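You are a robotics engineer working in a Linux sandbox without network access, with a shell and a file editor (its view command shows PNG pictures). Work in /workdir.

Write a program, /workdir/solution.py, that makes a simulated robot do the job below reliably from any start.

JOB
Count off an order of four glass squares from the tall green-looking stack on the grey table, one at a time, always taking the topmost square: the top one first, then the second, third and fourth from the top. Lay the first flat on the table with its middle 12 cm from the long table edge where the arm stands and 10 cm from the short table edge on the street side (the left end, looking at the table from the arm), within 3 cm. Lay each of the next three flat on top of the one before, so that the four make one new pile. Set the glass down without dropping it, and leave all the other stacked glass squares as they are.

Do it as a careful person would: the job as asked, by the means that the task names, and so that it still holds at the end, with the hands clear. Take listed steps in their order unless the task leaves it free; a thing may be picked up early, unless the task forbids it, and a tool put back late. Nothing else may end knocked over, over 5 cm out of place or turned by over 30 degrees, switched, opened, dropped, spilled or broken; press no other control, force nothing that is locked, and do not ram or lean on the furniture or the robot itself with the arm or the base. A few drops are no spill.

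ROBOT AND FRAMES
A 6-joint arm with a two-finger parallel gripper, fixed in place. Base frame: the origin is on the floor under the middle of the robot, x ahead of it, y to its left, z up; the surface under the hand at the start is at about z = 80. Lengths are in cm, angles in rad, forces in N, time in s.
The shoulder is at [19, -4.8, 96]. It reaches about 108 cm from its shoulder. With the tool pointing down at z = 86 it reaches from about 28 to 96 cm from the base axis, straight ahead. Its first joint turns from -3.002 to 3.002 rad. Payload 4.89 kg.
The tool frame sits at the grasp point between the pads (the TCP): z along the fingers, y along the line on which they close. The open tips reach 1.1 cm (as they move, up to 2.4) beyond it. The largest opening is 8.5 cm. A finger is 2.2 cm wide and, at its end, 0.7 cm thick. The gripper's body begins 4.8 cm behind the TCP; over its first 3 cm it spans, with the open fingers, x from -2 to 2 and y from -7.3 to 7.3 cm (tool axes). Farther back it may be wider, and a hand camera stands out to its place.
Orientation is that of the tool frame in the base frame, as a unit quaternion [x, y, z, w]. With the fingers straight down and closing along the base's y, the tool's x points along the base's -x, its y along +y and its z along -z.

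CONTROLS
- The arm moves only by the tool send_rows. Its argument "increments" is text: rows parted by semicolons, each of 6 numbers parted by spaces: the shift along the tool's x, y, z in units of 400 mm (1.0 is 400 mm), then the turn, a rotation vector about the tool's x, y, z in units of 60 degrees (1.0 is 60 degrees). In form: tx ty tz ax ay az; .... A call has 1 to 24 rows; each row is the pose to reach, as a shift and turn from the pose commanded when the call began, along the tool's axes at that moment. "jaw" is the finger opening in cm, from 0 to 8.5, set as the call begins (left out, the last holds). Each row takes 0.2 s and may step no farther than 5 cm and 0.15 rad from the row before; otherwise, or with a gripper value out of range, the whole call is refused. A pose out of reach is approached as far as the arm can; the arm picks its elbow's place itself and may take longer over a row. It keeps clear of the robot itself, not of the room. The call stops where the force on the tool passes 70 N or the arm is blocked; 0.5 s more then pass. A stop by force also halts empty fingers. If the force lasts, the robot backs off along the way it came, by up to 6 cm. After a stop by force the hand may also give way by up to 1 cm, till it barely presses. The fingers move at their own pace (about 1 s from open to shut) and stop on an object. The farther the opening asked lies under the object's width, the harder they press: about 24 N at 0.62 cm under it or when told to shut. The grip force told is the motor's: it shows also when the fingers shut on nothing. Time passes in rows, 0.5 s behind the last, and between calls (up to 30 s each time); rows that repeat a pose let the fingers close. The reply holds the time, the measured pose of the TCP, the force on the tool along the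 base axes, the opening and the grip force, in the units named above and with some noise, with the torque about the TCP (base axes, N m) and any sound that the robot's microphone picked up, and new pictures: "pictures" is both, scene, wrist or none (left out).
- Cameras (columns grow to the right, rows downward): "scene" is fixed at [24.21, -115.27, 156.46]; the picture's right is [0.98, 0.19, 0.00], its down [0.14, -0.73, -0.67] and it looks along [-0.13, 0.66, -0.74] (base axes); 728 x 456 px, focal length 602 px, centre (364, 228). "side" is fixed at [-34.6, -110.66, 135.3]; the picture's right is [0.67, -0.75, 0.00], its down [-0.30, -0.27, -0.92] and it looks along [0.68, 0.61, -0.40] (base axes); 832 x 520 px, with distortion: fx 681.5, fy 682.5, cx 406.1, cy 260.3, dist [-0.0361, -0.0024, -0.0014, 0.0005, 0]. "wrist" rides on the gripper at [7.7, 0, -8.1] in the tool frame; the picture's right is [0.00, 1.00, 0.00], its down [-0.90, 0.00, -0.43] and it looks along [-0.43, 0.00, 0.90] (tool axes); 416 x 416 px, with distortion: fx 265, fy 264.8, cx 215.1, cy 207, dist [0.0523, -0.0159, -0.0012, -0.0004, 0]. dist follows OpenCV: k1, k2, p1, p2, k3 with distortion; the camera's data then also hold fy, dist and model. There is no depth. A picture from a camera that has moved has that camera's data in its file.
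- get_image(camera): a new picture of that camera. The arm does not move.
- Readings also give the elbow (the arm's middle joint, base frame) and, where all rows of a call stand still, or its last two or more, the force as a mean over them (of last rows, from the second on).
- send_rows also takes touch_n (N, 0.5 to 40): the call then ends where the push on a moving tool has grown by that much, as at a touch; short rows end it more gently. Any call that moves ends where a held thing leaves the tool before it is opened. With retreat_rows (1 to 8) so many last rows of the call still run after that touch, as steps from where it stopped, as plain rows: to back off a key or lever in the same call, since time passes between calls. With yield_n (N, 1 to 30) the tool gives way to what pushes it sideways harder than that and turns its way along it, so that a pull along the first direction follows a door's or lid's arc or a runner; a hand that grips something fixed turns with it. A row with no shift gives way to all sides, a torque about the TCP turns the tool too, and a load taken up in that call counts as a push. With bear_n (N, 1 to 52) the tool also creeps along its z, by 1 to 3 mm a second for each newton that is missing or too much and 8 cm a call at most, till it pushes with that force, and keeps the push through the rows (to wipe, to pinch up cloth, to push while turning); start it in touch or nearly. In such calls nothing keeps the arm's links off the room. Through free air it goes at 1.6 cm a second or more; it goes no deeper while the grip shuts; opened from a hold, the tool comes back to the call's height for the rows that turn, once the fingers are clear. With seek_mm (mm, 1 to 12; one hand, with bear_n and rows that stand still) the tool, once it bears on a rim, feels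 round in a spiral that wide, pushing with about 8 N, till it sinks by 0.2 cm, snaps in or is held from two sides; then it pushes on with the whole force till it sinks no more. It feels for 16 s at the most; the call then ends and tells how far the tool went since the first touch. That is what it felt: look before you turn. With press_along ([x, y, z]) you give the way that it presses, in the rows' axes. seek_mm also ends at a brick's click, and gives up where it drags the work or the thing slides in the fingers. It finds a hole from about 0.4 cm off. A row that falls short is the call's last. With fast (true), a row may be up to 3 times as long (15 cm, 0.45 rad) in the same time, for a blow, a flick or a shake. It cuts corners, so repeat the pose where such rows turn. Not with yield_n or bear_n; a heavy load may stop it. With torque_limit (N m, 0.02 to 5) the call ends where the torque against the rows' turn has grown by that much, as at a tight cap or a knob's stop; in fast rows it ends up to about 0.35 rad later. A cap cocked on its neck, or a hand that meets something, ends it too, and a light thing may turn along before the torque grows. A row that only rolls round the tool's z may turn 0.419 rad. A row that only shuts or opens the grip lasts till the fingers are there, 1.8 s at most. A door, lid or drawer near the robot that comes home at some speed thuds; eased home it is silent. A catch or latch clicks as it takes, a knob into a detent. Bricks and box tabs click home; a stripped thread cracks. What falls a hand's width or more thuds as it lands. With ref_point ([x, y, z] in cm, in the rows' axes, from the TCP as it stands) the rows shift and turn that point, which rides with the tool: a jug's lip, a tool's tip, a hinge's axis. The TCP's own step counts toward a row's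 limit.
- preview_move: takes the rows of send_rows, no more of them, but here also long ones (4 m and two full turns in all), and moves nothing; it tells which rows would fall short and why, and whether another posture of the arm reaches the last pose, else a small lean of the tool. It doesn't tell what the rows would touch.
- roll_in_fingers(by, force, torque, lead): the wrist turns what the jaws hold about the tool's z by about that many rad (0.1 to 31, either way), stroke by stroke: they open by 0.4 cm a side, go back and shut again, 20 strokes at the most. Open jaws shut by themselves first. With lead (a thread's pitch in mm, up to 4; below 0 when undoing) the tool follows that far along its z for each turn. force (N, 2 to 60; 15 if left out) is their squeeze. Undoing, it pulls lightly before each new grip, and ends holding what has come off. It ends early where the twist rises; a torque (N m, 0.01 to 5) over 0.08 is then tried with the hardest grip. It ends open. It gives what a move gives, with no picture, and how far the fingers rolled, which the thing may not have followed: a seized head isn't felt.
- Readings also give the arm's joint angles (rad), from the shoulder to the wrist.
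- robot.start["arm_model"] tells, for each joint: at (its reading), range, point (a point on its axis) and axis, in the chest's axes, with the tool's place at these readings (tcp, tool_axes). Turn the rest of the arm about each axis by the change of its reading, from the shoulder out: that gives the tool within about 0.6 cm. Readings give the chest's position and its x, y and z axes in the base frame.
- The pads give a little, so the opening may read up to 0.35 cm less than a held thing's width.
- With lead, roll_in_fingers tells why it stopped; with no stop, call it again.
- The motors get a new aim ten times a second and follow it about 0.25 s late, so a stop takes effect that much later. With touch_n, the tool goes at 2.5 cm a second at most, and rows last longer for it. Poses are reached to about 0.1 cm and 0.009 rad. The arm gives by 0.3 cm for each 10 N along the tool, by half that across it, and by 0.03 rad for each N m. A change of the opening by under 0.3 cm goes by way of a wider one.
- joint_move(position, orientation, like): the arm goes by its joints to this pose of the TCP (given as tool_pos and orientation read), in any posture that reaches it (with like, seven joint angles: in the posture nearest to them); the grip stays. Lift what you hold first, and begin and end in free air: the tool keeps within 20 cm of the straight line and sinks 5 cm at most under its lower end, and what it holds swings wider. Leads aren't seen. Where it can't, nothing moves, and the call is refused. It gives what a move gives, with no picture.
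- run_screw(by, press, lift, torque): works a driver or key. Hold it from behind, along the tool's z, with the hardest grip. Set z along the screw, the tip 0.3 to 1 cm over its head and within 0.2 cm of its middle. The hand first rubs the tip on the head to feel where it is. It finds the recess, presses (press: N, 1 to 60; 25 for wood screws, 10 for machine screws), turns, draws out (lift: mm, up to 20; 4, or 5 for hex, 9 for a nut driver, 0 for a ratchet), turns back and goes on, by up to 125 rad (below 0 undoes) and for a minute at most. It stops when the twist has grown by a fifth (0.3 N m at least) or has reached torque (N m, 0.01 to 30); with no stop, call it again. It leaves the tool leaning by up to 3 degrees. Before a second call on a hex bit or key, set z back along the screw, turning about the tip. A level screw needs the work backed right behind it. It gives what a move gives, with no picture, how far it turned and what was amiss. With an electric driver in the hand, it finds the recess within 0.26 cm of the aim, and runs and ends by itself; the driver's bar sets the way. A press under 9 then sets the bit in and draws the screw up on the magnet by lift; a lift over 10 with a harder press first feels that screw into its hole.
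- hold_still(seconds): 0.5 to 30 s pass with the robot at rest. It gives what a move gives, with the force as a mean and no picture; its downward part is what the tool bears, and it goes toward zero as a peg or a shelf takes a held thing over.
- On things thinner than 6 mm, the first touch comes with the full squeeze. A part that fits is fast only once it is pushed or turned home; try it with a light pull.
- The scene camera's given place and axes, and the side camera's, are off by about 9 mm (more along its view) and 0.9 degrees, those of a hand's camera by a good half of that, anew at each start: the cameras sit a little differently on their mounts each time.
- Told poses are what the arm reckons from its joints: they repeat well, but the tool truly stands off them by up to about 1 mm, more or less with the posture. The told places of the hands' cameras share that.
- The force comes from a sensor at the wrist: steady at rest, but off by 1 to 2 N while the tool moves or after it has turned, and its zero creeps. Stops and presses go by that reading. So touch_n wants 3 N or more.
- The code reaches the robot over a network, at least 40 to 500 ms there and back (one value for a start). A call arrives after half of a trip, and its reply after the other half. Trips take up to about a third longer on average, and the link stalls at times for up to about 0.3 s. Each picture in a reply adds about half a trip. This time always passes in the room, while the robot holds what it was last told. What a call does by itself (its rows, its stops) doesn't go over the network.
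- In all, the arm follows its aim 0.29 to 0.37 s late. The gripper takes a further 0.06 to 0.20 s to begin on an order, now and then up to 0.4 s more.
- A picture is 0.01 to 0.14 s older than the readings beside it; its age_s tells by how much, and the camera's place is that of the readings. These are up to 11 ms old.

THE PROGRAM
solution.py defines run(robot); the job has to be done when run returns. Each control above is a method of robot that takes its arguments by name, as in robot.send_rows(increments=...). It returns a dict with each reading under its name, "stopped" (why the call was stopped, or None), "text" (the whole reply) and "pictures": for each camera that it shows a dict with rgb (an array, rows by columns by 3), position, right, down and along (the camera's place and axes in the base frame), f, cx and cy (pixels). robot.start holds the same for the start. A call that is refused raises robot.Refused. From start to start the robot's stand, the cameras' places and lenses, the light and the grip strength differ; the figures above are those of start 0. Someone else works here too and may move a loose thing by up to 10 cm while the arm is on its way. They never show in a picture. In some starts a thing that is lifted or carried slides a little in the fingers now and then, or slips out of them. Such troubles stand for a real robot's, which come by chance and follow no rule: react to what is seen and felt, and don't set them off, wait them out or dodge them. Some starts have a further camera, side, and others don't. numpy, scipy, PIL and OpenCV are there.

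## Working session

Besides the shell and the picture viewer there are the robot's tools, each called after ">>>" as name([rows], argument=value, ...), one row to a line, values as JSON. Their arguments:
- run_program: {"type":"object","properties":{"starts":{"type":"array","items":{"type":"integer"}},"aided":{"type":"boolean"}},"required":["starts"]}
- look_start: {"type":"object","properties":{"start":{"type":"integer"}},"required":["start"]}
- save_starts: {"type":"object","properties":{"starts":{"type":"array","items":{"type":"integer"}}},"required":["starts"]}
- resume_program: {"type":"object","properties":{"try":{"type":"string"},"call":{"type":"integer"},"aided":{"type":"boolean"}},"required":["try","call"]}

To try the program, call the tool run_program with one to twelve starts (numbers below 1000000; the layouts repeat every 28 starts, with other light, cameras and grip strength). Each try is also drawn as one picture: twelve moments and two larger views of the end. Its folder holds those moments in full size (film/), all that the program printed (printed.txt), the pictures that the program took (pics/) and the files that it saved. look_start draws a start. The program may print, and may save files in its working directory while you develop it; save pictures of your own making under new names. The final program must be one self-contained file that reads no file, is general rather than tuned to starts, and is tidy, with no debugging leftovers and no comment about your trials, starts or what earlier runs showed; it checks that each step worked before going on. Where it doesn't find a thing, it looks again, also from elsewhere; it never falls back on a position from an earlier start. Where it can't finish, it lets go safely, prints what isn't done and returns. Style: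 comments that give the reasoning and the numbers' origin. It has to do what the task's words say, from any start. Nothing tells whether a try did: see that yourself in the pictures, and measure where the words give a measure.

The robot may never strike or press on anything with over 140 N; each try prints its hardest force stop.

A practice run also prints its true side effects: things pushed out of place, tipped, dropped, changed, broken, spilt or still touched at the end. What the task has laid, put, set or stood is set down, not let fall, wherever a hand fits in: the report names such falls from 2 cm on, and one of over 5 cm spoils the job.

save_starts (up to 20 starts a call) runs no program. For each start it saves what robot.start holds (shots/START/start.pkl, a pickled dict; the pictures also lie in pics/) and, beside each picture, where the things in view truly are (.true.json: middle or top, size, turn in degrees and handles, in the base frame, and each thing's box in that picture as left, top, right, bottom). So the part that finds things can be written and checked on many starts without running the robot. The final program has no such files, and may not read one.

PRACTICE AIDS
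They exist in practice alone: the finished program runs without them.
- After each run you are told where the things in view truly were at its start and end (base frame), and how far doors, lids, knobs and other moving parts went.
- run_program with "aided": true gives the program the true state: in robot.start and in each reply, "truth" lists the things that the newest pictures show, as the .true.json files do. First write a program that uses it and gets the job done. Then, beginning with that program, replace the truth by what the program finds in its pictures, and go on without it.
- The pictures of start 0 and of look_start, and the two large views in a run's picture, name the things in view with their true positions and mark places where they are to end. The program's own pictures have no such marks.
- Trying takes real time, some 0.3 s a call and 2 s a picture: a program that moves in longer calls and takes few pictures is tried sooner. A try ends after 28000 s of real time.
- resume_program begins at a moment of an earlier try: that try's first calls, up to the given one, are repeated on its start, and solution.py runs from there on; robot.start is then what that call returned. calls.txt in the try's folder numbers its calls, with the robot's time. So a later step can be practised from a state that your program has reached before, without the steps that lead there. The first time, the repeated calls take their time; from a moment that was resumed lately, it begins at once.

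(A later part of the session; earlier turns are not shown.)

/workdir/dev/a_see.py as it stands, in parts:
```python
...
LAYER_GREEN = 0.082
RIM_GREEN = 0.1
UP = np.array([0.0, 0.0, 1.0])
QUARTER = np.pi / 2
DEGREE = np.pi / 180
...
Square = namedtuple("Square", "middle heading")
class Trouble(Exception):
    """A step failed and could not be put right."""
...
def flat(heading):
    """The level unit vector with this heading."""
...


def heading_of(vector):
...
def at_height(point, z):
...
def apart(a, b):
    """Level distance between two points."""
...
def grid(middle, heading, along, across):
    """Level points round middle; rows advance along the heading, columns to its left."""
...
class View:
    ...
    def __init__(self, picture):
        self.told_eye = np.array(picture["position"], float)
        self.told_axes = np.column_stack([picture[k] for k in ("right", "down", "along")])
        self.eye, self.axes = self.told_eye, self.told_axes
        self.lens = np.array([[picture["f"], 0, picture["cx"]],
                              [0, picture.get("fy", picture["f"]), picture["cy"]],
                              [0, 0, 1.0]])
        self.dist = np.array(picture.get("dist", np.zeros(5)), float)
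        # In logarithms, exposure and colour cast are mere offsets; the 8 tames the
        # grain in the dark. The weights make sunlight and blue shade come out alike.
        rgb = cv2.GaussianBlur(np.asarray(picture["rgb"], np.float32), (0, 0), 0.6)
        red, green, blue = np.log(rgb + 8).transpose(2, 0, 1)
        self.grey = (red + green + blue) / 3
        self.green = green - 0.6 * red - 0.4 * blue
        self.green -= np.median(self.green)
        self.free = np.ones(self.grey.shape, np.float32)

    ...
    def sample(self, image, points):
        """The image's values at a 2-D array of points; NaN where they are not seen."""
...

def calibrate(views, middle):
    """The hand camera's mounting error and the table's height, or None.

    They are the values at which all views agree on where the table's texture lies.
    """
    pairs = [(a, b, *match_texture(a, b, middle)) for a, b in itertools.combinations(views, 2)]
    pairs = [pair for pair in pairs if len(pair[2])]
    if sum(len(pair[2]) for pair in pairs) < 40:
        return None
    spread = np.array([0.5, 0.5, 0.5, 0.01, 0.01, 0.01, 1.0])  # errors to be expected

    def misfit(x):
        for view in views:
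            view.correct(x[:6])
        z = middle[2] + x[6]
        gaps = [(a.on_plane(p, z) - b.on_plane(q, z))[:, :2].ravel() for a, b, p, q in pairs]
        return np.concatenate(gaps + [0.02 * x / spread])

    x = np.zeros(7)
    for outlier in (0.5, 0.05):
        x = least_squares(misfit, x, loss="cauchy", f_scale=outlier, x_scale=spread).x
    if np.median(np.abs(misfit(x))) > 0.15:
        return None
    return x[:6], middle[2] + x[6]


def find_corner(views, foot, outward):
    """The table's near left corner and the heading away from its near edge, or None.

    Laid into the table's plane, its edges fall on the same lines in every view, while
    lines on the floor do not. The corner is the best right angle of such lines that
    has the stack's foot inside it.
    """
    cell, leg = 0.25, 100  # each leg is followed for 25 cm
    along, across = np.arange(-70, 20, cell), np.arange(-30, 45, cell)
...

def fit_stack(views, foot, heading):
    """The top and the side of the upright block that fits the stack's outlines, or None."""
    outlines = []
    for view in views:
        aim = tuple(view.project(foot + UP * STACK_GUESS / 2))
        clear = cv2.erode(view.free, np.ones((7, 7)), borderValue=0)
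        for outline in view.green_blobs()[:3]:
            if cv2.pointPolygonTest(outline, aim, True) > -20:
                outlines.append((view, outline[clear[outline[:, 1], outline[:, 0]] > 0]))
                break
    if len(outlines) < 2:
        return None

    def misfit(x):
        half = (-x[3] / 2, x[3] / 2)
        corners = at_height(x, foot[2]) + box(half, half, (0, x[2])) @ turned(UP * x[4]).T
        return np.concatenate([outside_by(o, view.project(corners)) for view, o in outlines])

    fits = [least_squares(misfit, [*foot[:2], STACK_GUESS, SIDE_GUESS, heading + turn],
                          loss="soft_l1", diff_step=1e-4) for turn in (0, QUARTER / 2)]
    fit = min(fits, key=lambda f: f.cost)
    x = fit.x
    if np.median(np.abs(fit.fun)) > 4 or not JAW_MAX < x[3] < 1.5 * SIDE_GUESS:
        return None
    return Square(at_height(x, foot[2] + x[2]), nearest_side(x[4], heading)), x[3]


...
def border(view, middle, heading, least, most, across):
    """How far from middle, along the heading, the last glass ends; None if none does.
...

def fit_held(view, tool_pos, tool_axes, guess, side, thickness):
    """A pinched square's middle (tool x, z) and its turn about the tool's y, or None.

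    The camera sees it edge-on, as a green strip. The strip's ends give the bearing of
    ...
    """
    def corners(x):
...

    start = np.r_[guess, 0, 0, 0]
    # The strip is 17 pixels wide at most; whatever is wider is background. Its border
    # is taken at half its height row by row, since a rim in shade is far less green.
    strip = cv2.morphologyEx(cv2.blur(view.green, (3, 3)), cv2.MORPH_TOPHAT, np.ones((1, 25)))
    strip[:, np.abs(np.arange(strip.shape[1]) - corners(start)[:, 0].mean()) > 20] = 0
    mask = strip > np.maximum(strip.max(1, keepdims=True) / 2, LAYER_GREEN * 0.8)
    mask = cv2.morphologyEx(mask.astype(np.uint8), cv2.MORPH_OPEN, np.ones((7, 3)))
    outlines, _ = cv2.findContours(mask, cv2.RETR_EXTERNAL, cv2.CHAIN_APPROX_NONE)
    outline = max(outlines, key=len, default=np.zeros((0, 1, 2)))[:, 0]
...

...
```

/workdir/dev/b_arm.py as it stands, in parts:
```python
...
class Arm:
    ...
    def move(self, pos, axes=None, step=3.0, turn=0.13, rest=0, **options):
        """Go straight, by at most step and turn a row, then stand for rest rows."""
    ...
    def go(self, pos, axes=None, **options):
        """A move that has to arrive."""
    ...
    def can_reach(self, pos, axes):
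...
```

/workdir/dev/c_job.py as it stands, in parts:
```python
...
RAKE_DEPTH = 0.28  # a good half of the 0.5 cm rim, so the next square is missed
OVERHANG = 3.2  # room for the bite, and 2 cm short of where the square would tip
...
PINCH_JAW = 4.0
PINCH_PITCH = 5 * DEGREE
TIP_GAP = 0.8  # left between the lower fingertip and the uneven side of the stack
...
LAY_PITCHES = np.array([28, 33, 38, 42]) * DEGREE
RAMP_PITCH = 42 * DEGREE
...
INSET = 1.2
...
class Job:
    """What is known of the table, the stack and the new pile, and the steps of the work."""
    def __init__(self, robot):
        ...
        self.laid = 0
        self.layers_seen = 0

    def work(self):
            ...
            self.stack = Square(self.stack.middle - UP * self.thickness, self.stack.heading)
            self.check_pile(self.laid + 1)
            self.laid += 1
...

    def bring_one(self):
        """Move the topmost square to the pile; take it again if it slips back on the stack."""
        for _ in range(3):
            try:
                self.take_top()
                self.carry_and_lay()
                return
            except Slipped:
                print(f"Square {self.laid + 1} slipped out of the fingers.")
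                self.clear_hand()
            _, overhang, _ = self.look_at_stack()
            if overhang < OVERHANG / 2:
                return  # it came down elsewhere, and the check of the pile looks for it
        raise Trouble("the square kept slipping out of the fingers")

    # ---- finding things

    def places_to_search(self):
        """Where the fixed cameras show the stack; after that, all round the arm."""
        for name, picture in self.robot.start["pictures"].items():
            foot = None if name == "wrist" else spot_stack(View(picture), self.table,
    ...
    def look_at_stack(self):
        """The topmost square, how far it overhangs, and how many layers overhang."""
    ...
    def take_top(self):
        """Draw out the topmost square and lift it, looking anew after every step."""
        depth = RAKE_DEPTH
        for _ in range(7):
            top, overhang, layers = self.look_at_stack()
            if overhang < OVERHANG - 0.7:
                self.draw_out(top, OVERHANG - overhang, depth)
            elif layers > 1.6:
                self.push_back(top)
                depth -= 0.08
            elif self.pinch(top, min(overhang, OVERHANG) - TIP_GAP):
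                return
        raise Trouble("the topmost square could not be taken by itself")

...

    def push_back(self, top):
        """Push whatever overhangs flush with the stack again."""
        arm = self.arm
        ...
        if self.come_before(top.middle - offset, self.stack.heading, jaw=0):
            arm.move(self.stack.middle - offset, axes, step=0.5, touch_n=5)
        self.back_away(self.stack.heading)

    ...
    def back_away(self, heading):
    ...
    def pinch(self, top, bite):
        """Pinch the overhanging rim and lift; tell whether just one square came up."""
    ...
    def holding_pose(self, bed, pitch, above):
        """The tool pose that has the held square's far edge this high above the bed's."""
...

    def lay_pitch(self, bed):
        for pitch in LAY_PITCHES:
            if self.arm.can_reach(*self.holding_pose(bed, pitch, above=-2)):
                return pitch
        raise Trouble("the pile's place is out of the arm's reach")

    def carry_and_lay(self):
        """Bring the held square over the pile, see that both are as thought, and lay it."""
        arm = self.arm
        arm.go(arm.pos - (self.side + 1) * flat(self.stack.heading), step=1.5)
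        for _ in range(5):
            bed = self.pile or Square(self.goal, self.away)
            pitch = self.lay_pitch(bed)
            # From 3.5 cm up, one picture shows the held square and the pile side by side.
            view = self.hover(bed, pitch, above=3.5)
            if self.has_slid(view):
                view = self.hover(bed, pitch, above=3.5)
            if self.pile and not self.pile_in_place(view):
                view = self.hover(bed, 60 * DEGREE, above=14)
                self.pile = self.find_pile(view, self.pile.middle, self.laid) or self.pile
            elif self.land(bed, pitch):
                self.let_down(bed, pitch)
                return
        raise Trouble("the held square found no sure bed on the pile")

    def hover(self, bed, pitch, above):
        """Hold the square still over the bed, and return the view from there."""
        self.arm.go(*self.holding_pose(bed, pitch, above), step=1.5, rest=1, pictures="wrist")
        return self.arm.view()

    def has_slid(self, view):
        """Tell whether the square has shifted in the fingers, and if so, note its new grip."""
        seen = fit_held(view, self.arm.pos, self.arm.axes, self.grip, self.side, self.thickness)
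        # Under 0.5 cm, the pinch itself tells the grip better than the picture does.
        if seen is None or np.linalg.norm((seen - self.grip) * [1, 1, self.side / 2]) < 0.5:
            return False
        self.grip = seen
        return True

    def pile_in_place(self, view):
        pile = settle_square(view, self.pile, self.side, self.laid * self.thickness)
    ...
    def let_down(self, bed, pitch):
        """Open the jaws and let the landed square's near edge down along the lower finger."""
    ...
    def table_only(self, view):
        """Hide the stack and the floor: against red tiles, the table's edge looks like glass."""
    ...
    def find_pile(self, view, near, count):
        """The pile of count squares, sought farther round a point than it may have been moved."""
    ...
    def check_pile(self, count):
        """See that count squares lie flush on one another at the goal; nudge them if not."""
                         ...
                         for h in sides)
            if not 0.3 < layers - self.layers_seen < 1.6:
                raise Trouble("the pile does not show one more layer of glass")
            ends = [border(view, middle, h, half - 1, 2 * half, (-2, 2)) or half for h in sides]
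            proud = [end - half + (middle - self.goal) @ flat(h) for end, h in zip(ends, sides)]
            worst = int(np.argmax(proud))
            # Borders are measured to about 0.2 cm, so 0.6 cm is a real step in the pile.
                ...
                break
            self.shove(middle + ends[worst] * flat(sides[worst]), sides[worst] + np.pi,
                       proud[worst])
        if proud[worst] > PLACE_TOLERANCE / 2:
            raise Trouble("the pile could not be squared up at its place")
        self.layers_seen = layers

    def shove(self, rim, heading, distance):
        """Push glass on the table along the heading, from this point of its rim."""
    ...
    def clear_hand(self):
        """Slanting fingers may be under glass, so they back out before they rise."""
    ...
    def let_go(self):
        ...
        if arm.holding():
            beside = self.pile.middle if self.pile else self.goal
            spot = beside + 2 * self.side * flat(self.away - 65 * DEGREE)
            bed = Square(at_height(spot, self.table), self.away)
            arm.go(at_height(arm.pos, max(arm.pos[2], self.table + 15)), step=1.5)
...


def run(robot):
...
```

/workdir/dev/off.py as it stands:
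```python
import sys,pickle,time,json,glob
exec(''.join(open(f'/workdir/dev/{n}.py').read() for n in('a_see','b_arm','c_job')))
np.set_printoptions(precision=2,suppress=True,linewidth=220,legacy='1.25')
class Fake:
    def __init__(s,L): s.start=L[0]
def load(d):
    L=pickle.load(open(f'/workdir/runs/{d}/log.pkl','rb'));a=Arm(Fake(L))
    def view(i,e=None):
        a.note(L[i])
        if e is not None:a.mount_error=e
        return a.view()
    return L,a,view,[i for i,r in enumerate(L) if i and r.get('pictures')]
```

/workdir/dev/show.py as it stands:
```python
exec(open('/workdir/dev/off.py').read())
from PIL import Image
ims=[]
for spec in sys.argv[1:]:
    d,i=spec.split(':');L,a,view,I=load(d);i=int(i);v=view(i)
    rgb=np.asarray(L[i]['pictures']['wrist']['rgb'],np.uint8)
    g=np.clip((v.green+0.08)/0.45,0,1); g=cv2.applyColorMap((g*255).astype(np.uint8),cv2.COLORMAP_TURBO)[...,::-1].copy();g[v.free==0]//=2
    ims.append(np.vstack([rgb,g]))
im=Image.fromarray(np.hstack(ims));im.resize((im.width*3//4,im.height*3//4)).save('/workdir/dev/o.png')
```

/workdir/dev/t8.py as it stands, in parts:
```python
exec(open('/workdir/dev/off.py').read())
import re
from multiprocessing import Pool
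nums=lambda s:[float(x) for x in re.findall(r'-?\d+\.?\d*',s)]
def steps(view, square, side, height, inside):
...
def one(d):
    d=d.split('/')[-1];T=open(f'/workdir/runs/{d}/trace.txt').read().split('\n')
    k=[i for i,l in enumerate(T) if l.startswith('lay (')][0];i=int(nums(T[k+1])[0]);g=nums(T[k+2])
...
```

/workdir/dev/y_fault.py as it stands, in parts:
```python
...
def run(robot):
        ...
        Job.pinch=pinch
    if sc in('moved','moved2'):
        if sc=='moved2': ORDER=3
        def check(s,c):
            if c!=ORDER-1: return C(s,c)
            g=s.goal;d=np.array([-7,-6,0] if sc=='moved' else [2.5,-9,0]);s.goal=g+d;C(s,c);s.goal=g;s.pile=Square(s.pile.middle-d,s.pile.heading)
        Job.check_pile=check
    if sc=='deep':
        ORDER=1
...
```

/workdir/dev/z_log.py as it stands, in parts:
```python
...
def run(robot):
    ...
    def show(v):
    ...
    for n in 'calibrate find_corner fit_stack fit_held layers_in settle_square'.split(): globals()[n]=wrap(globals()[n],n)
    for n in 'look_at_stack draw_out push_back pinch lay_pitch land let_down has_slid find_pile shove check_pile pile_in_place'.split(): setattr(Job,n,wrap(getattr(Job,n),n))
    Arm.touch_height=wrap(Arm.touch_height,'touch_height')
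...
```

View /workdir/dev/o.png

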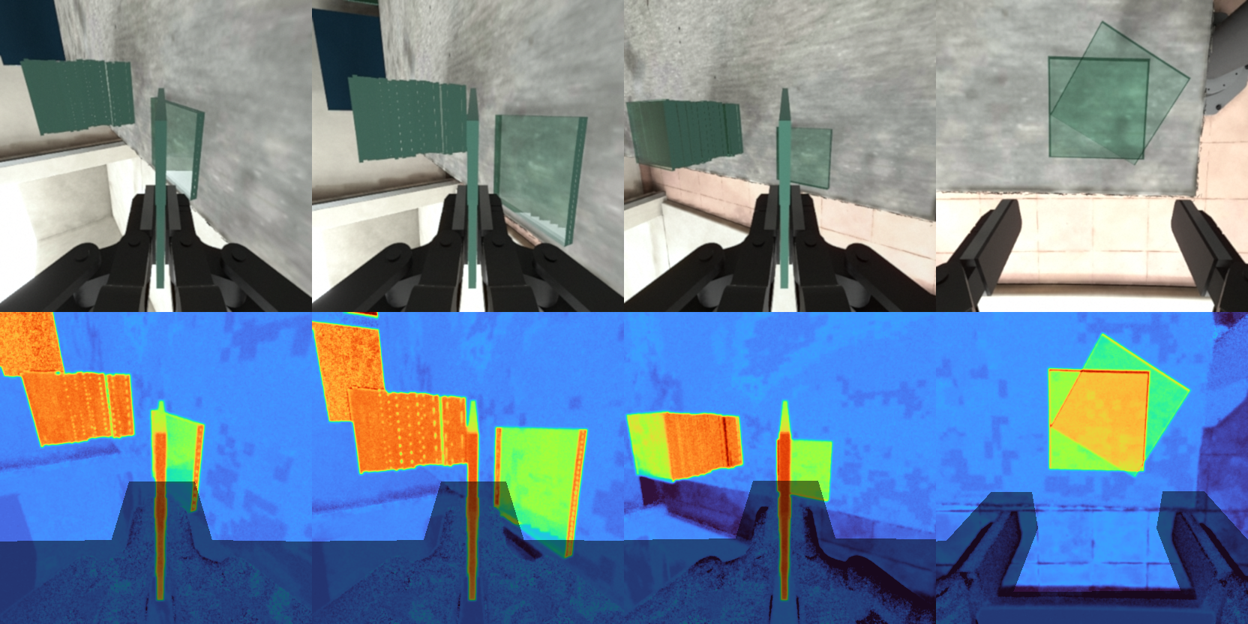

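```bash
cd /workdir && grep preview runs/014_start33/trace.txt | tail -n 2 | cut -c1-170; grep -E "^(look_at_stack|push_back|draw_out|settle)|'touch_n': 5" runs/014_start32/trace.txt | head -12 | sed -e 's/(, /(/' | cut -c1-120; grep -E "^(fit_held|shove|land|find_pile)" runs/014_start30/trace.txt | sed -e 's/(.*) ->/ ->/'
python - <<'E'
def rep(a,b,n=1):
    global s
    assert s.count(a)==n,(a,s.count(a))
    s=s.replace(a,b)
p='dev/a_see.py';s=open(p).read()
rep('''def fit_held(''','''def glass_round(view, square, side):
    """The corners of a pile's square, and points on all the glass that juts out from it."""
    ticks = np.linspace(-1.2, 1.2, 261) * side
    points = grid(square.middle, square.heading, ticks, ticks)
    green = view.sample(view.green, points)
    # Most of what is seen is bare table.
    mask = (green > np.nanmedian(green) + LAYER_GREEN * 0.6).astype(np.uint8)
    mask = cv2.morphologyEx(mask, cv2.MORPH_OPEN, np.ones((5, 5)))
    within = np.abs(ticks) <= side / 2
    mask[np.ix_(within, within)] = 1
    _, patches = cv2.connectedComponents(mask)
    return points[patches == patches[130, 130]]


def fit_held(''')
rep('''    """The corners of a pile's square, and points on all the glass that juts out from it."""''','''    """Points that cover a pile's square and all the glass that juts out from it."""''')
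rep('''    return points[patches == patches[130, 130]]''','''    return points[patches == patches[len(ticks) // 2, len(ticks) // 2]]''')
rep('''    start = np.r_[guess, 0, 0, 0]
''','''    start = np.r_[guess, 0, 0, 0]
    column = int(corners(start)[:, 0].mean())
    # With other glass behind it, the strip cannot be told from that.
    rows = slice(max(int(corners(start)[:, 1].min()) - 40, 0), None)
    behind = (cv2.blur(view.green, (5, 15)) * view.free)[rows, [column - 16, column + 16]]
    if behind.max() > LAYER_GREEN * 0.8:
        return None
''')
rep("np.arange(strip.shape[1]) - corners(start)[:, 0].mean()) > 20","np.arange(strip.shape[1]) - column) > 20")
open(p,'w').write(s)
p='dev/c_job.py';s=open(p).read()
rep('''            ends = [border(view, middle, h, half - 1, 2 * half, (-2, 2)) or half for h in sides]
            proud = [end - half + (middle - self.goal) @ flat(h) for end, h in zip(ends, sides)]
''','''            glass = glass_round(view, self.pile, self.side) - self.goal
            proud = [(glass @ flat(h)).max() - half for h in sides]
''')
rep('''            self.shove(middle + ends[worst] * flat(sides[worst]), sides[worst] + np.pi,
                       proud[worst])
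''','''            out = flat(sides[worst])
            rim = middle + ((self.goal - middle) @ out + half + proud[worst]) * out
            self.shove(rim, heading_of(-out), proud[worst])
''')
open(p,'w').write(s)
E
cat > dev/t9.py <<'E'
exec(open('/workdir/dev/off.py').read())
import re
from multiprocessing import Pool
nums=lambda s:[float(x) for x in re.findall(r'-?\d+\.?\d*',s)]
def one(d):
    d=d.split('/')[-1];T=open(f'/workdir/runs/{d}/trace.txt').read().split('\n')
    L,a,view,I=load(d);c=[l for l in T if l.startswith('calibrate')][-1];k=T.index(c);last=int(nums(T[k-1])[0])
    e,z=calibrate([view(i) for i in I if i<=last][-5:],np.array(nums(c)[:3]))
    J=Job(Fake(L));J.table=z;q=nums([l for l in T if l.startswith('find_corner')][-1].split('->')[1]);J.corner,J.away=np.array(q[:3]),q[3]
    q=nums([l for l in T if l.startswith('fit_stack')][-1].split('->')[1]);J.stack=Square(np.array(q[:3]),q[3])
    held=[];jut=[];i=None
    for l in T:
        if "'pictures'" in l: i=int(nums(l)[0])
        if l.startswith('settle') and 'None' not in l: sq=nums(l.split('->')[1]);side=nums(l)[4]
        if l.startswith('fit_held'):
            n=nums(l);v=view(i,e);r=fit_held(v,a.pos,a.axes,np.array(n[3:6]),n[6],n[7]);held.append(None if r is None else round(np.linalg.norm((r-n[3:6])*[1,1,5.4]),2))
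        if l.startswith('check_pile'):
            v=J.table_only(view(i,e));S=Square(np.array(sq[:3]),sq[3]);G=glass_round(v,S,side)-S.middle
            jut.append(round(max((G@flat(S.heading+h*QUARTER)).max()-side/2 for h in range(4)),1))
    return d,held,jut
with Pool(8) as p: R=p.map(one,sorted(glob.glob('/workdir/runs/'+sys.argv[1]+'_start*')))
for d,h,j in R: print(d[-4:],*h,'|',*j,end=' ;; ')
E
python dev/t9.py '01[34]'
```

```text
   #78 preview_move would fall short: row 1 (row 1: the arm would meet the robot's body; short by 5.1 cm and 0.017 rad; no clear posture reaches the last pose from here; 
   #79 preview_move would fall short: row 1 (row 1: the arm would meet the robot's body; short by 5.0 cm and 0.035 rad; no clear posture reaches the last pose from here; 
settle_square (([ 26.71 -82.49  97.49], -1.55), 10.83, 0) -> ([ 26.68 -82.41  97.49], -1.55)
look_at_stack () -> (([ 26.67 -82.41  97.49], -1.56), 0.06, 3.25)
draw_out (([ 26.67 -82.41  97.49], -1.56), 3.14, 0.78) -> None
settle_square (([ 26.67 -81.82  97.6 ], -1.55), 10.79, 0) -> ([ 26.57 -81.74  97.6 ], -1.56)
look_at_stack () -> (([ 26.56 -78.97  97.6 ], -1.53), 2.83, 2.05)
   #31 76.6 [26.54, -73.98, 97.34] F [-0.4, 0.0, -0.2] w 0.0 {'touch_n': 5}   
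push_back (([ 26.56 -78.97  97.6 ], -1.53)) -> None
settle_square (([ 26.4  -81.77  97.6 ], -1.56), 10.77, 0) -> ([ 26.45 -81.86  97.6 ], -1.57)
look_at_stack () -> (([ 26.5  -81.79  97.6 ], -1.56), 0.13, 3.10)
draw_out (([ 26.5  -81.79  97.6 ], -1.56), 3.07, 0.20) -> None
settle_square (([ 26.45 -81.67  97.62], -1.57), 10.79, 0) -> ([ 26.41 -81.75  97.62], -1.56)
look_at_stack () -> (([ 26.35 -78.55  97.62], -1.56), 3.26, 1.07)
fit_held  -> [ 0.16  6.04 -0.18]
land  -> True
find_pile  -> ([ 33.55 -51.19  80.52], -1.58)
shove  -> None
find_pile  -> ([ 33.54 -52.04  80.52], -1.58)
fit_held  -> [2.32 5.78 0.19]
land  -> True
find_pile  -> ([ 33.49 -51.33  81.02], -1.60)
shove  -> None
find_pile  -> ([ 33.47 -52.06  81.02], -1.60)
rt18 0.3 0.23 0.23 0.22 | -0.0 -0.0 -0.0 -0.0 ;; rt19 0.1 0.14 0.19 0.19 | -0.0 0.3 -0.0 -0.0 ;; rt20 0.14 0.15 0.14 0.15 | -0.0 -0.0 0.3 0.2 ;; rt21 0.07 0.11 0.07 0.08 | -0.0 0.1 -0.0 0.1 ;; rt22 0.17 0.26 0.12 0.32 | -0.0 -0.0 -0.0 -0.0 ;; rt23 0.11 0.14 0.11 0.1 | -0.0 0.3 -0.0 -0.0 ;; rt24 0.07 0.12 0.07 0.1 | -0.0 0.4 -0.0 0.6 ;; rt25 0.15 0.13 0.07 0.02 | -0.0 0.2 0.1 0.5 ;; rt26 0.18 0.15 0.13 0.08 | -0.0 0.5 0.1 -0.0 ;; rt27 0.09 0.13 0.11 0.15 | -0.0 0.1 -0.0 -0.0 ;; rt28 0.05 | ;; rt29 0.12 0.09 0.12 0.05 | -0.0 0.1 0.1 -0.0 ;; rt30 1.13 None | -0.0 -0.0 ;; rt31 0.15 4.87 4.96 | -0.0 0.3 ;; rt32 0.16 | -0.0 ;; rt33 0.07 0.05 | -0.0 ;; rt34 0.08 0.09 | -0.0 -0.0 ;; rt35 None | -0.0 ;; rt36 0.11 0.18 None None None | -0.0 -0.0 4.0 ;; rt37 0.08 0.06 | -0.0 0.5 ;; 
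```

```bash
cd /workdir && python - <<'E'
import re,subprocess
A=[]
for s,k in ((31,1),(30,1),(35,0),(30,0)):
    T=open(f'/workdir/runs/014_start{s}/trace.txt').read().split('\n')
    j=[i for i,l in enumerate(T) if l.startswith('fit_held')][k]
    A.append(f'014_start{s}:'+re.search(r'#(\d+)',T[j-1]).group(1));print(T[j][-60:])
subprocess.run(['python','dev/show.py']+A);print(A)
E
```

```text
90.26], , [0.   5.78 0.  ], 10.87, 0.50) -> [3.34 2.71 0.34]
9  89.41], , [0.  5.7 0. ], 10.78, 0.50) -> [2.32 5.78 0.19]
74], , [0.   5.36 0.  ], 10.93, 0.49) -> [-0.    5.48 -0.01]
87], , [0.   5.44 0.  ], 10.78, 0.50) -> [ 0.16  6.04 -0.18]
['014_start31:85', '014_start30:74', '014_start35:51', '014_start30:36']
```

View /workdir/dev/o.png

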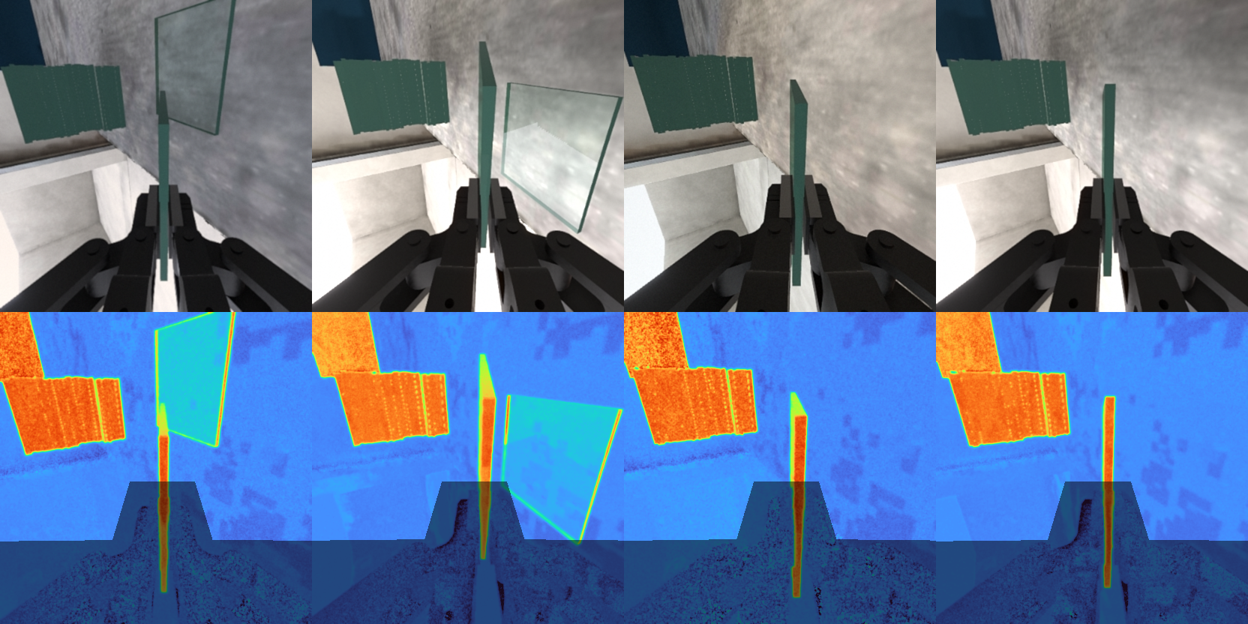

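```bash
cd /workdir && python - <<'E'
def rep(a,b,n=1):
    global s
    assert s.count(a)==n,(a,s.count(a))
    s=s.replace(a,b)
p='dev/a_see.py';s=open(p).read()
a=s.index("    # With other glass behind it");b=s.index("    # The strip is 17 pixels")
s=s[:a]+'''    # The stack shows to the strip's left. Where it comes too close, the two merge.
    rows = slice(max(int(corners(start)[:, 1].min()) - 40, 0), None)
    if (cv2.blur(view.green, (5, 15)) * view.free)[rows, column - 24].max() > RIM_GREEN:
        return None
'''+s[b:]
open(p,'w').write(s)
p='dev/c_job.py';s=open(p).read()
a=s.index("        for _ in range(5):\n            bed =");b=s.index('        raise Trouble("the held square found')
s=s[:a]+'''        # From these heights, one picture shows the held square and the pile side by side.
        for above in (3.5, 3.5, 3.5, 2.5, 3.5, 2.5):
            bed = self.pile or Square(self.goal, self.away)
            pitch = self.lay_pitch(bed)
            view = self.hover(bed, pitch, above)
            if self.pile and not self.pile_in_place(view):
                view = self.hover(bed, 60 * DEGREE, above=14)
                self.pile = self.find_pile(view, self.pile.middle, self.laid) or self.pile
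            elif not self.has_slid(view) and self.land(bed, pitch):
                self.let_down(bed, pitch)
                return
'''+s[b:]
rep('''        depth = RAKE_DEPTH
        for _ in range(7):
            top, overhang, layers = self.look_at_stack()
''','''        depth, home = RAKE_DEPTH, self.stack.middle
        for _ in range(8):
            top, overhang, layers = self.look_at_stack()
            if overhang < 0.5:
                home = top.middle
''')
rep("self.push_back(top)","self.push_back(top, home)")
rep('''    def push_back(self, top):
        """Push whatever overhangs flush with the stack again."""''','''    def push_back(self, top, home):
        """Push the squares that came out together back to where they lay."""''')
rep("arm.move(self.stack.middle - offset, axes, step=0.5, touch_n=5)","arm.move(at_height(home, top.middle[2]) - offset, axes, step=0.5, touch_n=5)")
rep('''            beside = self.pile.middle if self.pile else self.goal
            spot = beside + 2 * self.side * flat(self.away - 65 * DEGREE)
''','''            between = (self.stack.middle + (self.pile.middle if self.pile else self.goal)) / 2
            spot = between + (self.side + 2) * flat(self.away - QUARTER)
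''')
rep('''raise Trouble("the pile's place is out of the arm's reach")''','''raise Trouble("the place to lay the square is out of the arm's reach")''')
open(p,'w').write(s)
import pickle,re
S={30:'skew',31:'moved',32:'deep',33:'giveup',3:'giveup',36:'moved2',37:'twist',38:'moved3'}
K={round(pickle.load(open(f'/workdir/shots/{k}/start.pkl','rb'))['pictures']['scene']['position'][0],2):n for k,n in S.items()}
p='dev/y_fault.py';s=open(p).read();s=re.sub(r'_K=\{.*\}','_K=%r'%K,s)
rep("if sc in('moved','moved2'):","if sc in('moved','moved2','moved3'):")
rep("[-7,-6,0] if sc=='moved' else [2.5,-9,0]","dict(moved=[-7,-6,0],moved2=[2.5,-9,0],moved3=[-8,4,0])[sc]")
rep("    if sc=='deep':","""    if sc=='twist':
        def land(s,b,p):
            n[0]+=1
            if n[0]==2:
                b=Square(b.middle+[-1.5,1.5,0],b.heading+.45);s.hover(b,p,3);LD(s,b,p);Job.let_down(s,b,p);s.let_down=lambda *a:None;return True
            return LD(s,b,p)
        Job.land=land
    if sc=='deep':""")
open(p,'w').write(s)
E
python dev/t9.py 014; cat dev/a_see.py dev/b_arm.py dev/c_job.py dev/y_fault.py dev/z_log.py > solution.py
```

```text
rt30 1.13 2.53 | -0.0 -0.0 ;; rt31 0.15 4.87 4.96 | -0.0 0.3 ;; rt32 0.16 | -0.0 ;; rt33 0.07 0.05 | -0.0 ;; rt34 0.08 0.09 | -0.0 -0.0 ;; rt35 0.14 | -0.0 ;; rt36 0.11 0.18 2.58 None None | -0.0 -0.0 4.0 ;; rt37 0.08 0.06 | -0.0 0.5 ;; 
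```

>>> run_program(starts=[3,31,32,33,36,37,38], aided=true)

```text
start 3: the program ran to its end; ended at 229 s after 78 calls; force stops 0; side effects: none; picture: runs/015_start3/film.png
truly, at the start (base frame, cm): top square of the stack middle [26.6, -77.5, 97.3], turned -179.0 degrees; cutting table street corner top [26.0, -51.0, 80.0], turned 180.0 degrees; stacked glass square middle [26.5, -77.7, 96.8], turned -180.0 degrees; stacked glass square middle [26.7, -77.4, 96.3], turned -180.0 degrees; stacked glass square middle [26.6, -77.4, 95.8], turned 180.0 degrees
truly, at the end (base frame, cm): top square of the stack middle [28.5, -46.6, 80.2], turned 180.0 degrees; cutting table street corner top [26.0, -51.0, 80.0], turned 180.0 degrees; stacked glass square middle [14.8, -61.4, 80.2], turned -180.0 degrees; stacked glass square middle [26.6, -77.2, 96.4], turned -180.0 degrees; stacked glass square middle [26.5, -77.2, 95.9], turned 180.0 degrees; stacked glass square middle [26.4, -77.2, 95.4], turned -179.0 degrees; stacked glass square middle [26.4, -77.2, 94.9], turned -179.0 degrees; stacked glass square middle [26.5, -77.0, 93.9], turned -179.0 degrees; stacked glass square middle [26.5, -77.2, 94.4], turned -179.0 degrees; stacked glass square middle [26.5, -77.1, 93.4], turned -179.0 degrees; stacked glass square middle [26.4, -77.0, 92.4], turned -179.0 degrees; tenth square from the top of the stack middle [26.5, -77.2, 92.9], turned -179.0 degrees; stacked glass square middle [26.5, -77.0, 91.9], turned -178.0 degrees; stacked glass square middle [26.5, -77.0, 91.4], turned 180.0 degrees; stacked glass square middle [26.4, -77.1, 90.9], turned -180.0 degrees; stacked glass square middle [26.6, -76.9, 90.4], turned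 -179.0 degrees
SCENARIO giveup
Not done: only 1 of 2 squares are laid and checked; test.

start 31: the program ran to its end; ended at 300 s after 113 calls; force stops 0; side effects: none; picture: runs/015_start31/film.png
truly, at the start (base frame, cm): top square of the stack middle [26.5, -77.5, 97.3], turned -179.0 degrees; cutting table street corner top [26.0, -51.0, 80.0], turned 180.0 degrees; stacked glass square middle [26.5, -77.7, 96.8], turned -180.0 degrees; stacked glass square middle [26.6, -77.4, 96.3], turned -180.0 degrees; stacked glass square middle [26.6, -77.4, 95.8], turned 180.0 degrees
truly, at the end (base frame, cm): top square of the stack middle [28.6, -47.3, 80.2], turned 179.0 degrees; cutting table street corner top [26.0, -51.0, 80.0], turned 180.0 degrees; stacked glass square middle [28.6, -46.8, 80.7], turned 179.0 degrees; stacked glass square middle [26.6, -77.2, 96.4], turned -180.0 degrees; stacked glass square middle [26.5, -77.3, 95.9], turned 180.0 degrees; stacked glass square middle [26.3, -77.2, 95.4], turned -179.0 degrees; stacked glass square middle [26.4, -77.2, 94.9], turned -179.0 degrees; stacked glass square middle [26.5, -77.3, 94.4], turned -178.0 degrees; stacked glass square middle [26.4, -77.0, 93.9], turned -179.0 degrees; stacked glass square middle [26.4, -77.1, 93.4], turned -179.0 degrees; tenth square from the top of the stack middle [26.4, -77.2, 92.9], turned -179.0 degrees; stacked glass square middle [26.4, -77.0, 92.4], turned -179.0 degrees; stacked glass square middle [26.5, -77.0, 91.9], turned -178.0 degrees; stacked glass square middle [26.5, -77.1, 91.4], turned 180.0 degrees; stacked glass square middle [26.4, -77.1, 90.9], turned -180.0 degrees; stacked glass square middle [26.5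, -76.9, 90.4], turned -179.0 degrees
SCENARIO moved
2 squares lie in one pile, 0.5 cm from the place asked.

start 32: the program ran to its end; ended at 153 s after 63 calls; force stops 0; side effects: none; picture: runs/015_start32/film.png
truly, at the start (base frame, cm): top square of the stack middle [26.6, -82.5, 97.3], turned -179.0 degrees; cutting table street corner top [26.0, -56.0, 80.0], turned 180.0 degrees; stacked glass square middle [26.5, -82.7, 96.8], turned -180.0 degrees; stacked glass square middle [26.7, -82.4, 96.3], turned -180.0 degrees; stacked glass square middle [26.6, -82.4, 95.8], turned 180.0 degrees; stacked glass square middle [26.4, -82.4, 95.3], turned -179.0 degrees; stacked glass square middle [26.5, -82.4, 94.8], turned -179.0 degrees; stacked glass square middle [26.6, -82.4, 94.3], turned -179.0 degrees; stacked glass square middle [26.5, -82.2, 93.8], turned -179.0 degrees; stacked glass square middle [26.6, -82.3, 93.3], turned -179.0 degrees; tenth square from the top of the stack middle [26.6, -82.3, 92.8], turned -179.0 degrees; stacked glass square middle [26.5, -82.2, 92.3], turned -179.0 degrees; stacked glass square middle [26.6, -82.1, 91.9], turned -178.0 degrees; stacked glass square middle [26.6, -82.2, 91.4], turned 180.0 degrees; stacked glass square middle [26.5, -82.2, 90.9], turned -180.0 degrees
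truly, at the end (base frame, cm): top square of the stack middle [28.4, -51.5, 80.2], turned -180.0 degrees; cutting table street corner top [26.0, -56.0, 80.0], turned 180.0 degrees; stacked glass square middle [26.2, -82.5, 96.8], turned -180.0 degrees; stacked glass square middle [26.6, -82.4, 96.3], turned -179.0 degrees; stacked glass square middle [26.5, -82.5, 95.8], turned 180.0 degrees; stacked glass square middle [26.3, -82.4, 95.4], turned -178.0 degrees; stacked glass square middle [26.4, -82.4, 94.9], turned -179.0 degrees; stacked glass square middle [26.4, -82.5, 94.4], turned -178.0 degrees; stacked glass square middle [26.4, -82.2, 93.9], turned -179.0 degrees; stacked glass square middle [26.4, -82.3, 93.4], turned -179.0 degrees; tenth square from the top of the stack middle [26.4, -82.4, 92.9], turned -179.0 degrees; stacked glass square middle [26.4, -82.2, 92.4], turned -179.0 degrees; stacked glass square middle [26.5, -82.2, 91.9], turned -178.0 degrees; stacked glass square middle [26.5, -82.2, 91.4], turned 180.0 degrees; stacked glass square middle [26.4, -82.2, 90.9], turned -180.0 degrees; stacked glass square middle [26.6, -82.0, 90.4], turned -179.0 degrees
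SCENARIO deep
1 squares lie in one pile, 0.5 cm from the place asked.

start 33: the program ran to its end; ended at 207 s after 78 calls; force stops 0; side effects: none; picture: runs/015_start33/film.png
truly, at the start (base frame, cm): top square of the stack middle [21.5, -82.5, 97.3], turned -179.0 degrees; cutting table street corner top [21.0, -56.0, 80.0], turned 180.0 degrees; stacked glass square middle [21.5, -82.7, 96.8], turned -180.0 degrees; stacked glass square middle [21.6, -82.4, 96.3], turned -180.0 degrees; stacked glass square middle [21.6, -82.4, 95.8], turned 180.0 degrees
truly, at the end (base frame, cm): top square of the stack middle [23.5, -51.7, 80.2], turned -179.0 degrees; cutting table street corner top [21.0, -56.0, 80.0], turned 180.0 degrees; stacked glass square middle [9.6, -66.4, 80.2], turned -179.0 degrees; stacked glass square middle [21.6, -82.2, 96.4], turned -180.0 degrees; stacked glass square middle [21.5, -82.2, 95.9], turned 180.0 degrees; stacked glass square middle [21.3, -82.2, 95.4], turned -179.0 degrees; stacked glass square middle [21.4, -82.2, 94.9], turned -179.0 degrees; stacked glass square middle [21.4, -82.0, 93.9], turned -179.0 degrees; stacked glass square middle [21.4, -82.2, 94.4], turned -179.0 degrees; stacked glass square middle [21.4, -82.1, 93.4], turned -179.0 degrees; stacked glass square middle [21.4, -82.0, 92.4], turned -179.0 degrees; tenth square from the top of the stack middle [21.4, -82.2, 92.9], turned -179.0 degrees; stacked glass square middle [21.5, -82.0, 91.9], turned -178.0 degrees; stacked glass square middle [21.5, -82.0, 91.4], turned 180.0 degrees; stacked glass square middle [21.4, -82.1, 90.9], turned -180.0 degrees; stacked glass square middle [21.5, -81.9, 90.4], turned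 -179.0 degrees
SCENARIO giveup
Not done: only 1 of 2 squares are laid and checked; test.

start 36: the program ran to its end; ended at 357 s after 146 calls; force stops 0; side effects: none; picture: runs/015_start36/film.png
truly, at the start (base frame, cm): top square of the stack middle [26.6, -77.5, 97.3], turned -179.0 degrees; cutting table street corner top [26.0, -51.0, 80.0], turned 180.0 degrees; stacked glass square middle [26.5, -77.7, 96.8], turned -180.0 degrees; stacked glass square middle [26.7, -77.4, 96.3], turned -180.0 degrees; stacked glass square middle [26.6, -77.4, 95.8], turned 180.0 degrees; stacked glass square middle [26.4, -77.4, 95.3], turned -179.0 degrees
truly, at the end (base frame, cm): top square of the stack middle [28.5, -47.1, 80.2], turned -180.0 degrees; cutting table street corner top [26.0, -51.0, 80.0], turned 180.0 degrees; stacked glass square middle [28.5, -47.1, 80.7], turned -180.0 degrees; stacked glass square middle [28.3, -46.7, 81.2], turned -179.0 degrees; stacked glass square middle [26.5, -77.3, 95.9], turned 180.0 degrees; stacked glass square middle [26.3, -77.2, 95.4], turned -179.0 degrees; stacked glass square middle [26.4, -77.3, 94.9], turned -179.0 degrees; stacked glass square middle [26.4, -77.3, 94.4], turned -179.0 degrees; stacked glass square middle [26.4, -77.0, 93.9], turned -179.0 degrees; stacked glass square middle [26.4, -77.2, 93.4], turned -179.0 degrees; tenth square from the top of the stack middle [26.4, -77.2, 92.9], turned -179.0 degrees; stacked glass square middle [26.4, -77.0, 92.4], turned -179.0 degrees; stacked glass square middle [26.5, -77.0, 91.9], turned -178.0 degrees; stacked glass square middle [26.5, -77.1, 91.4], turned 180.0 degrees; stacked glass square middle [26.4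, -77.1, 90.9], turned -180.0 degrees; stacked glass square middle [26.5, -76.9, 90.4], turned -179.0 degrees
SCENARIO moved2
3 squares lie in one pile, 0.1 cm from the place asked.

start 37: the program ran to its end; ended at 217 s after 91 calls; force stops 0; side effects: none; picture: runs/015_start37/film.png
truly, at the start (base frame, cm): top square of the stack middle [26.6, -82.5, 97.3], turned -179.0 degrees; cutting table street corner top [26.0, -56.0, 80.0], turned 180.0 degrees; stacked glass square middle [26.5, -82.7, 96.8], turned -180.0 degrees; stacked glass square middle [26.7, -82.4, 96.3], turned -180.0 degrees; stacked glass square middle [26.6, -82.4, 95.8], turned 180.0 degrees
truly, at the end (base frame, cm): top square of the stack middle [28.9, -51.3, 80.2], turned 179.0 degrees; cutting table street corner top [26.0, -56.0, 80.0], turned 180.0 degrees; stacked glass square middle [28.3, -51.8, 80.7], turned -154.0 degrees; stacked glass square middle [26.5, -82.3, 96.4], turned -180.0 degrees; stacked glass square middle [26.5, -82.3, 95.9], turned 180.0 degrees; stacked glass square middle [26.3, -82.2, 95.4], turned -179.0 degrees; stacked glass square middle [26.4, -82.3, 94.9], turned -179.0 degrees; stacked glass square middle [26.4, -82.3, 94.4], turned -179.0 degrees; stacked glass square middle [26.4, -82.1, 93.9], turned -179.0 degrees; stacked glass square middle [26.4, -82.2, 93.4], turned -179.0 degrees; tenth square from the top of the stack middle [26.4, -82.3, 92.9], turned -179.0 degrees; stacked glass square middle [26.4, -82.1, 92.4], turned -179.0 degrees; stacked glass square middle [26.5, -82.1, 91.9], turned -178.0 degrees; stacked glass square middle [26.5, -82.1, 91.4], turned 180.0 degrees; stacked glass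 square middle [26.4, -82.1, 90.9], turned -180.0 degrees; stacked glass square middle [26.5, -81.9, 90.4], turned -179.0 degrees
SCENARIO twist
2 squares lie in one pile, 0.3 cm from the place asked.

start 38: the program ran to its end; ended at 287 s after 112 calls; force stops 0; side effects: none; picture: runs/015_start38/film.png
truly, at the start (base frame, cm): top square of the stack middle [21.6, -82.5, 97.3], turned -179.0 degrees; cutting table street corner top [21.0, -56.0, 80.0], turned 180.0 degrees; stacked glass square middle [21.5, -82.7, 96.8], turned -180.0 degrees; stacked glass square middle [21.7, -82.4, 96.3], turned -180.0 degrees; stacked glass square middle [21.6, -82.4, 95.8], turned 180.0 degrees
truly, at the end (base frame, cm): top square of the stack middle [15.8, -48.5, 80.2], turned 179.0 degrees; cutting table street corner top [21.0, -56.0, 80.0], turned 180.0 degrees; stacked glass square middle [9.8, -66.5, 80.2], turned 179.0 degrees; stacked glass square middle [21.6, -82.2, 96.4], turned -180.0 degrees; stacked glass square middle [21.5, -82.2, 95.9], turned 180.0 degrees; stacked glass square middle [21.3, -82.2, 95.4], turned -179.0 degrees; stacked glass square middle [21.4, -82.2, 94.9], turned -179.0 degrees; stacked glass square middle [21.4, -82.0, 93.9], turned -179.0 degrees; stacked glass square middle [21.5, -82.2, 94.4], turned -178.0 degrees; stacked glass square middle [21.5, -82.1, 93.4], turned -179.0 degrees; stacked glass square middle [21.4, -82.0, 92.4], turned -179.0 degrees; tenth square from the top of the stack middle [21.5, -82.2, 92.9], turned -179.0 degrees; stacked glass square middle [21.5, -82.0, 91.9], turned -178.0 degrees; stacked glass square middle [21.5, -82.1, 91.4], turned 180.0 degrees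; stacked glass square middle [21.4, -82.1, 90.9], turned -180.0 degrees; stacked glass square middle [21.6, -81.9, 90.4], turned -179.0 degrees
SCENARIO moved3
Not done: only 1 of 2 squares are laid and checked; the held square found no sure bed on the pile.
```

```bash
cd /workdir && awk '/^pinch/{n++} n>=2' runs/015_start38/trace.txt | grep -E "^(lay_pitch|pile_in|find_pile|has_slid|land|fit_held)|pictures" | sed -e 's/(.*) ->/ ->/' | cut -c1-75 | head -14; python - <<'E'
import re,subprocess
T=open('/workdir/runs/015_start38/trace.txt').read().split('\n')
k=[i for i,l in enumerate(T) if l.startswith('pinch')][1]
I=[re.search(r'#(\d+)',l).group(1) for l in T[k:] if 'pictures' in l][:3]
subprocess.run(['python','dev/show.py']+['015_start38:'+i for i in I])
E
```

```text
lay_pitch  -> 0.58
   #85 215.7 [23.71, -47.65, 90.22] F [0.5, -1.3, -2.1] w 0.47 {'pictures':
pile_in_place  -> False
   #86 218.8 [23.86, -51.51, 104.19] F [0.4, -1.3, -2.4] w 0.47 {'pictures'
find_pile  -> None
lay_pitch  -> 0.49
   #88 222.4 [23.85, -47.19, 89.34] F [0.6, -0.7, -1.6] w 0.47 {'pictures':
pile_in_place  -> False
   #89 225.7 [23.79, -51.49, 104.28] F [0.9, -1.4, -1.7] w 0.47 {'pictures'
find_pile  -> None
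lay_pitch  -> 0.49
   #91 229.4 [23.85, -47.25, 89.31] F [0.4, -0.9, -1.7] w 0.47 {'pictures':
pile_in_place  -> False
   #92 232.7 [23.85, -51.41, 104.23] F [0.2, -0.8, -1.7] w 0.47 {'pictures'
```

View /workdir/dev/o.png

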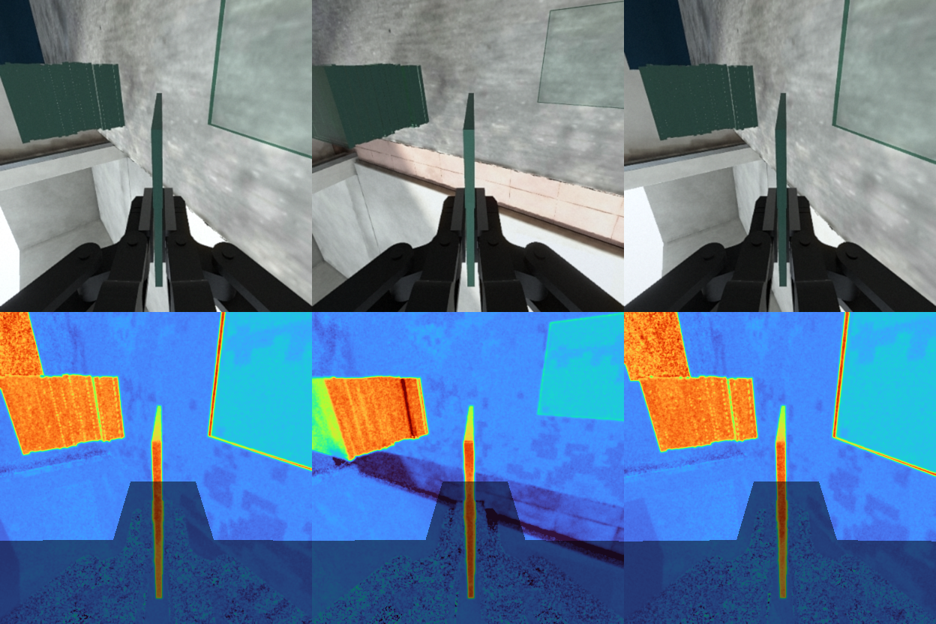

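```bash
cd /workdir && python - <<'E'
def rep(a,b,n=1):
    global s
    assert s.count(a)==n,(a,s.count(a))
    s=s.replace(a,b)
p='dev/c_job.py';s=open(p).read()
rep("        self.layers_seen = 0\n","        self.tints = {0: 0.0}  # the pile's tint, in layers, at each count of squares\n")
rep("layers - self.layers_seen","layers - self.tints[count - 1]")
rep("self.layers_seen = layers","self.tints[count] = layers")
a=s.index("    def bring_one(self):");b=s.index("    # ---- finding things")
s=s[:a]+'''    def bring_one(self):
        """Move the topmost square to the pile, taking it anew if it ends back on the stack."""
        for _ in range(4):
            try:
                top = self.take_top()
                if self.carry_and_lay():
                    return
                # It takes a free hand to seek a pile that was moved and to slide it home.
                self.put_back(top)
                if self.pile:
                    self.check_pile(self.laid)
            except Slipped:
                print(f"Square {self.laid + 1} slipped out of the fingers.")
                self.clear_hand()
                _, overhang, _ = self.look_at_stack()
                if overhang < OVERHANG / 2:
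                    return  # it came down elsewhere, and the check of the pile looks for it
        raise Trouble("the square could not be brought onto the pile")

'''+s[b:]
rep('''"""Draw out the topmost square and lift it, looking anew after every step."""''','''"""Draw out the topmost square and lift it; return where it lay drawn out."""''')
rep('''            elif self.pinch(top, min(overhang, OVERHANG) - TIP_GAP):
                return
''','''            elif self.pinch(top, min(overhang, OVERHANG) - TIP_GAP):
                return top
''')
a=s.index("    def lay_pitch(");b=s.index("    def hover(")
s=s[:a]+'''    def lay_pitch(self, bed):
        """The flattest pitch at which the hand can get down to the bed, or None."""
        for pitch in LAY_PITCHES:
            if self.arm.can_reach(*self.holding_pose(bed, pitch, above=-2)):
                return pitch
        return None

    def carry_and_lay(self):
        """Bring the held square over the pile and lay it; tell whether it found its bed."""
        arm = self.arm
        arm.go(arm.pos - (self.side + 1) * flat(self.stack.heading), step=1.5)
        sure = self.pile is None
        # From these heights, one picture shows the held square and the pile side by side.
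        for above in (3.5, 3.5, 3.5, 2.5, 3.5, 2.5):
            bed = self.pile or Square(self.goal, self.away)
            pitch = self.lay_pitch(bed)
            if pitch is None:
                break
            view = self.hover(bed, pitch, above)
            if not sure and not self.pile_in_place(view):
                pile = self.find_pile(self.hover(bed, 70 * DEGREE, above=15), bed.middle, self.laid)
                if pile is None:
                    break
                self.pile, sure = pile, apart(pile.middle, bed.middle) < INSET / 2
            elif not self.has_slid(view) and self.land(bed, pitch):
                self.let_down(bed, pitch)
                return True
        return False

    def put_back(self, top):
        """Lay the held square on the stack again, where it lay drawn out."""
        arm = self.arm
        ahead = flat(top.heading)
        bed = Square(top.middle + INSET * ahead - UP * self.thickness, top.heading)
        pos, axes = self.holding_pose(bed, PINCH_PITCH, above=1.5)
        arm.go(pos - (self.side + 1) * ahead, axes, step=1.5)
        arm.go(pos, axes, step=1.0, touch_n=5)
        if not any(self.land(bed, PINCH_PITCH) for _ in range(3)):
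            raise Trouble("the held square was not felt to land on the stack")
        arm.move(arm.pos, axes, rest=4, jaw=PINCH_JAW)
        self.back_away(top.heading)

'''+s[b:]
rep("            pitch = self.lay_pitch(bed)\n            self.hover(bed, pitch, above=5)","            pitch = self.lay_pitch(bed) or RAMP_PITCH\n            self.hover(bed, pitch, above=5)")
open(p,'w').write(s)
import pickle,re
S={31:'moved',36:'moved2',38:'moved3',39:'moved4'}
K={round(pickle.load(open(f'/workdir/shots/{k}/start.pkl','rb'))['pictures']['scene']['position'][0],2):n for k,n in S.items()}
p='dev/y_fault.py';s=open(p).read();s=re.sub(r'_K=\{.*\}','_K=%r'%K,s)
rep("if sc in('moved','moved2','moved3'):","if 'moved' in sc:")
rep("moved3=[-8,4,0])","moved3=[-8,4,0],moved4=[3,6,0])")
open(p,'w').write(s)
p='dev/z_log.py';s=open(p).read()
rep("lay_pitch land","put_back lay_pitch land")
open(p,'w').write(s)
E
cat dev/a_see.py dev/b_arm.py dev/c_job.py dev/y_fault.py dev/z_log.py > solution.py
```

```text
(no output)
```

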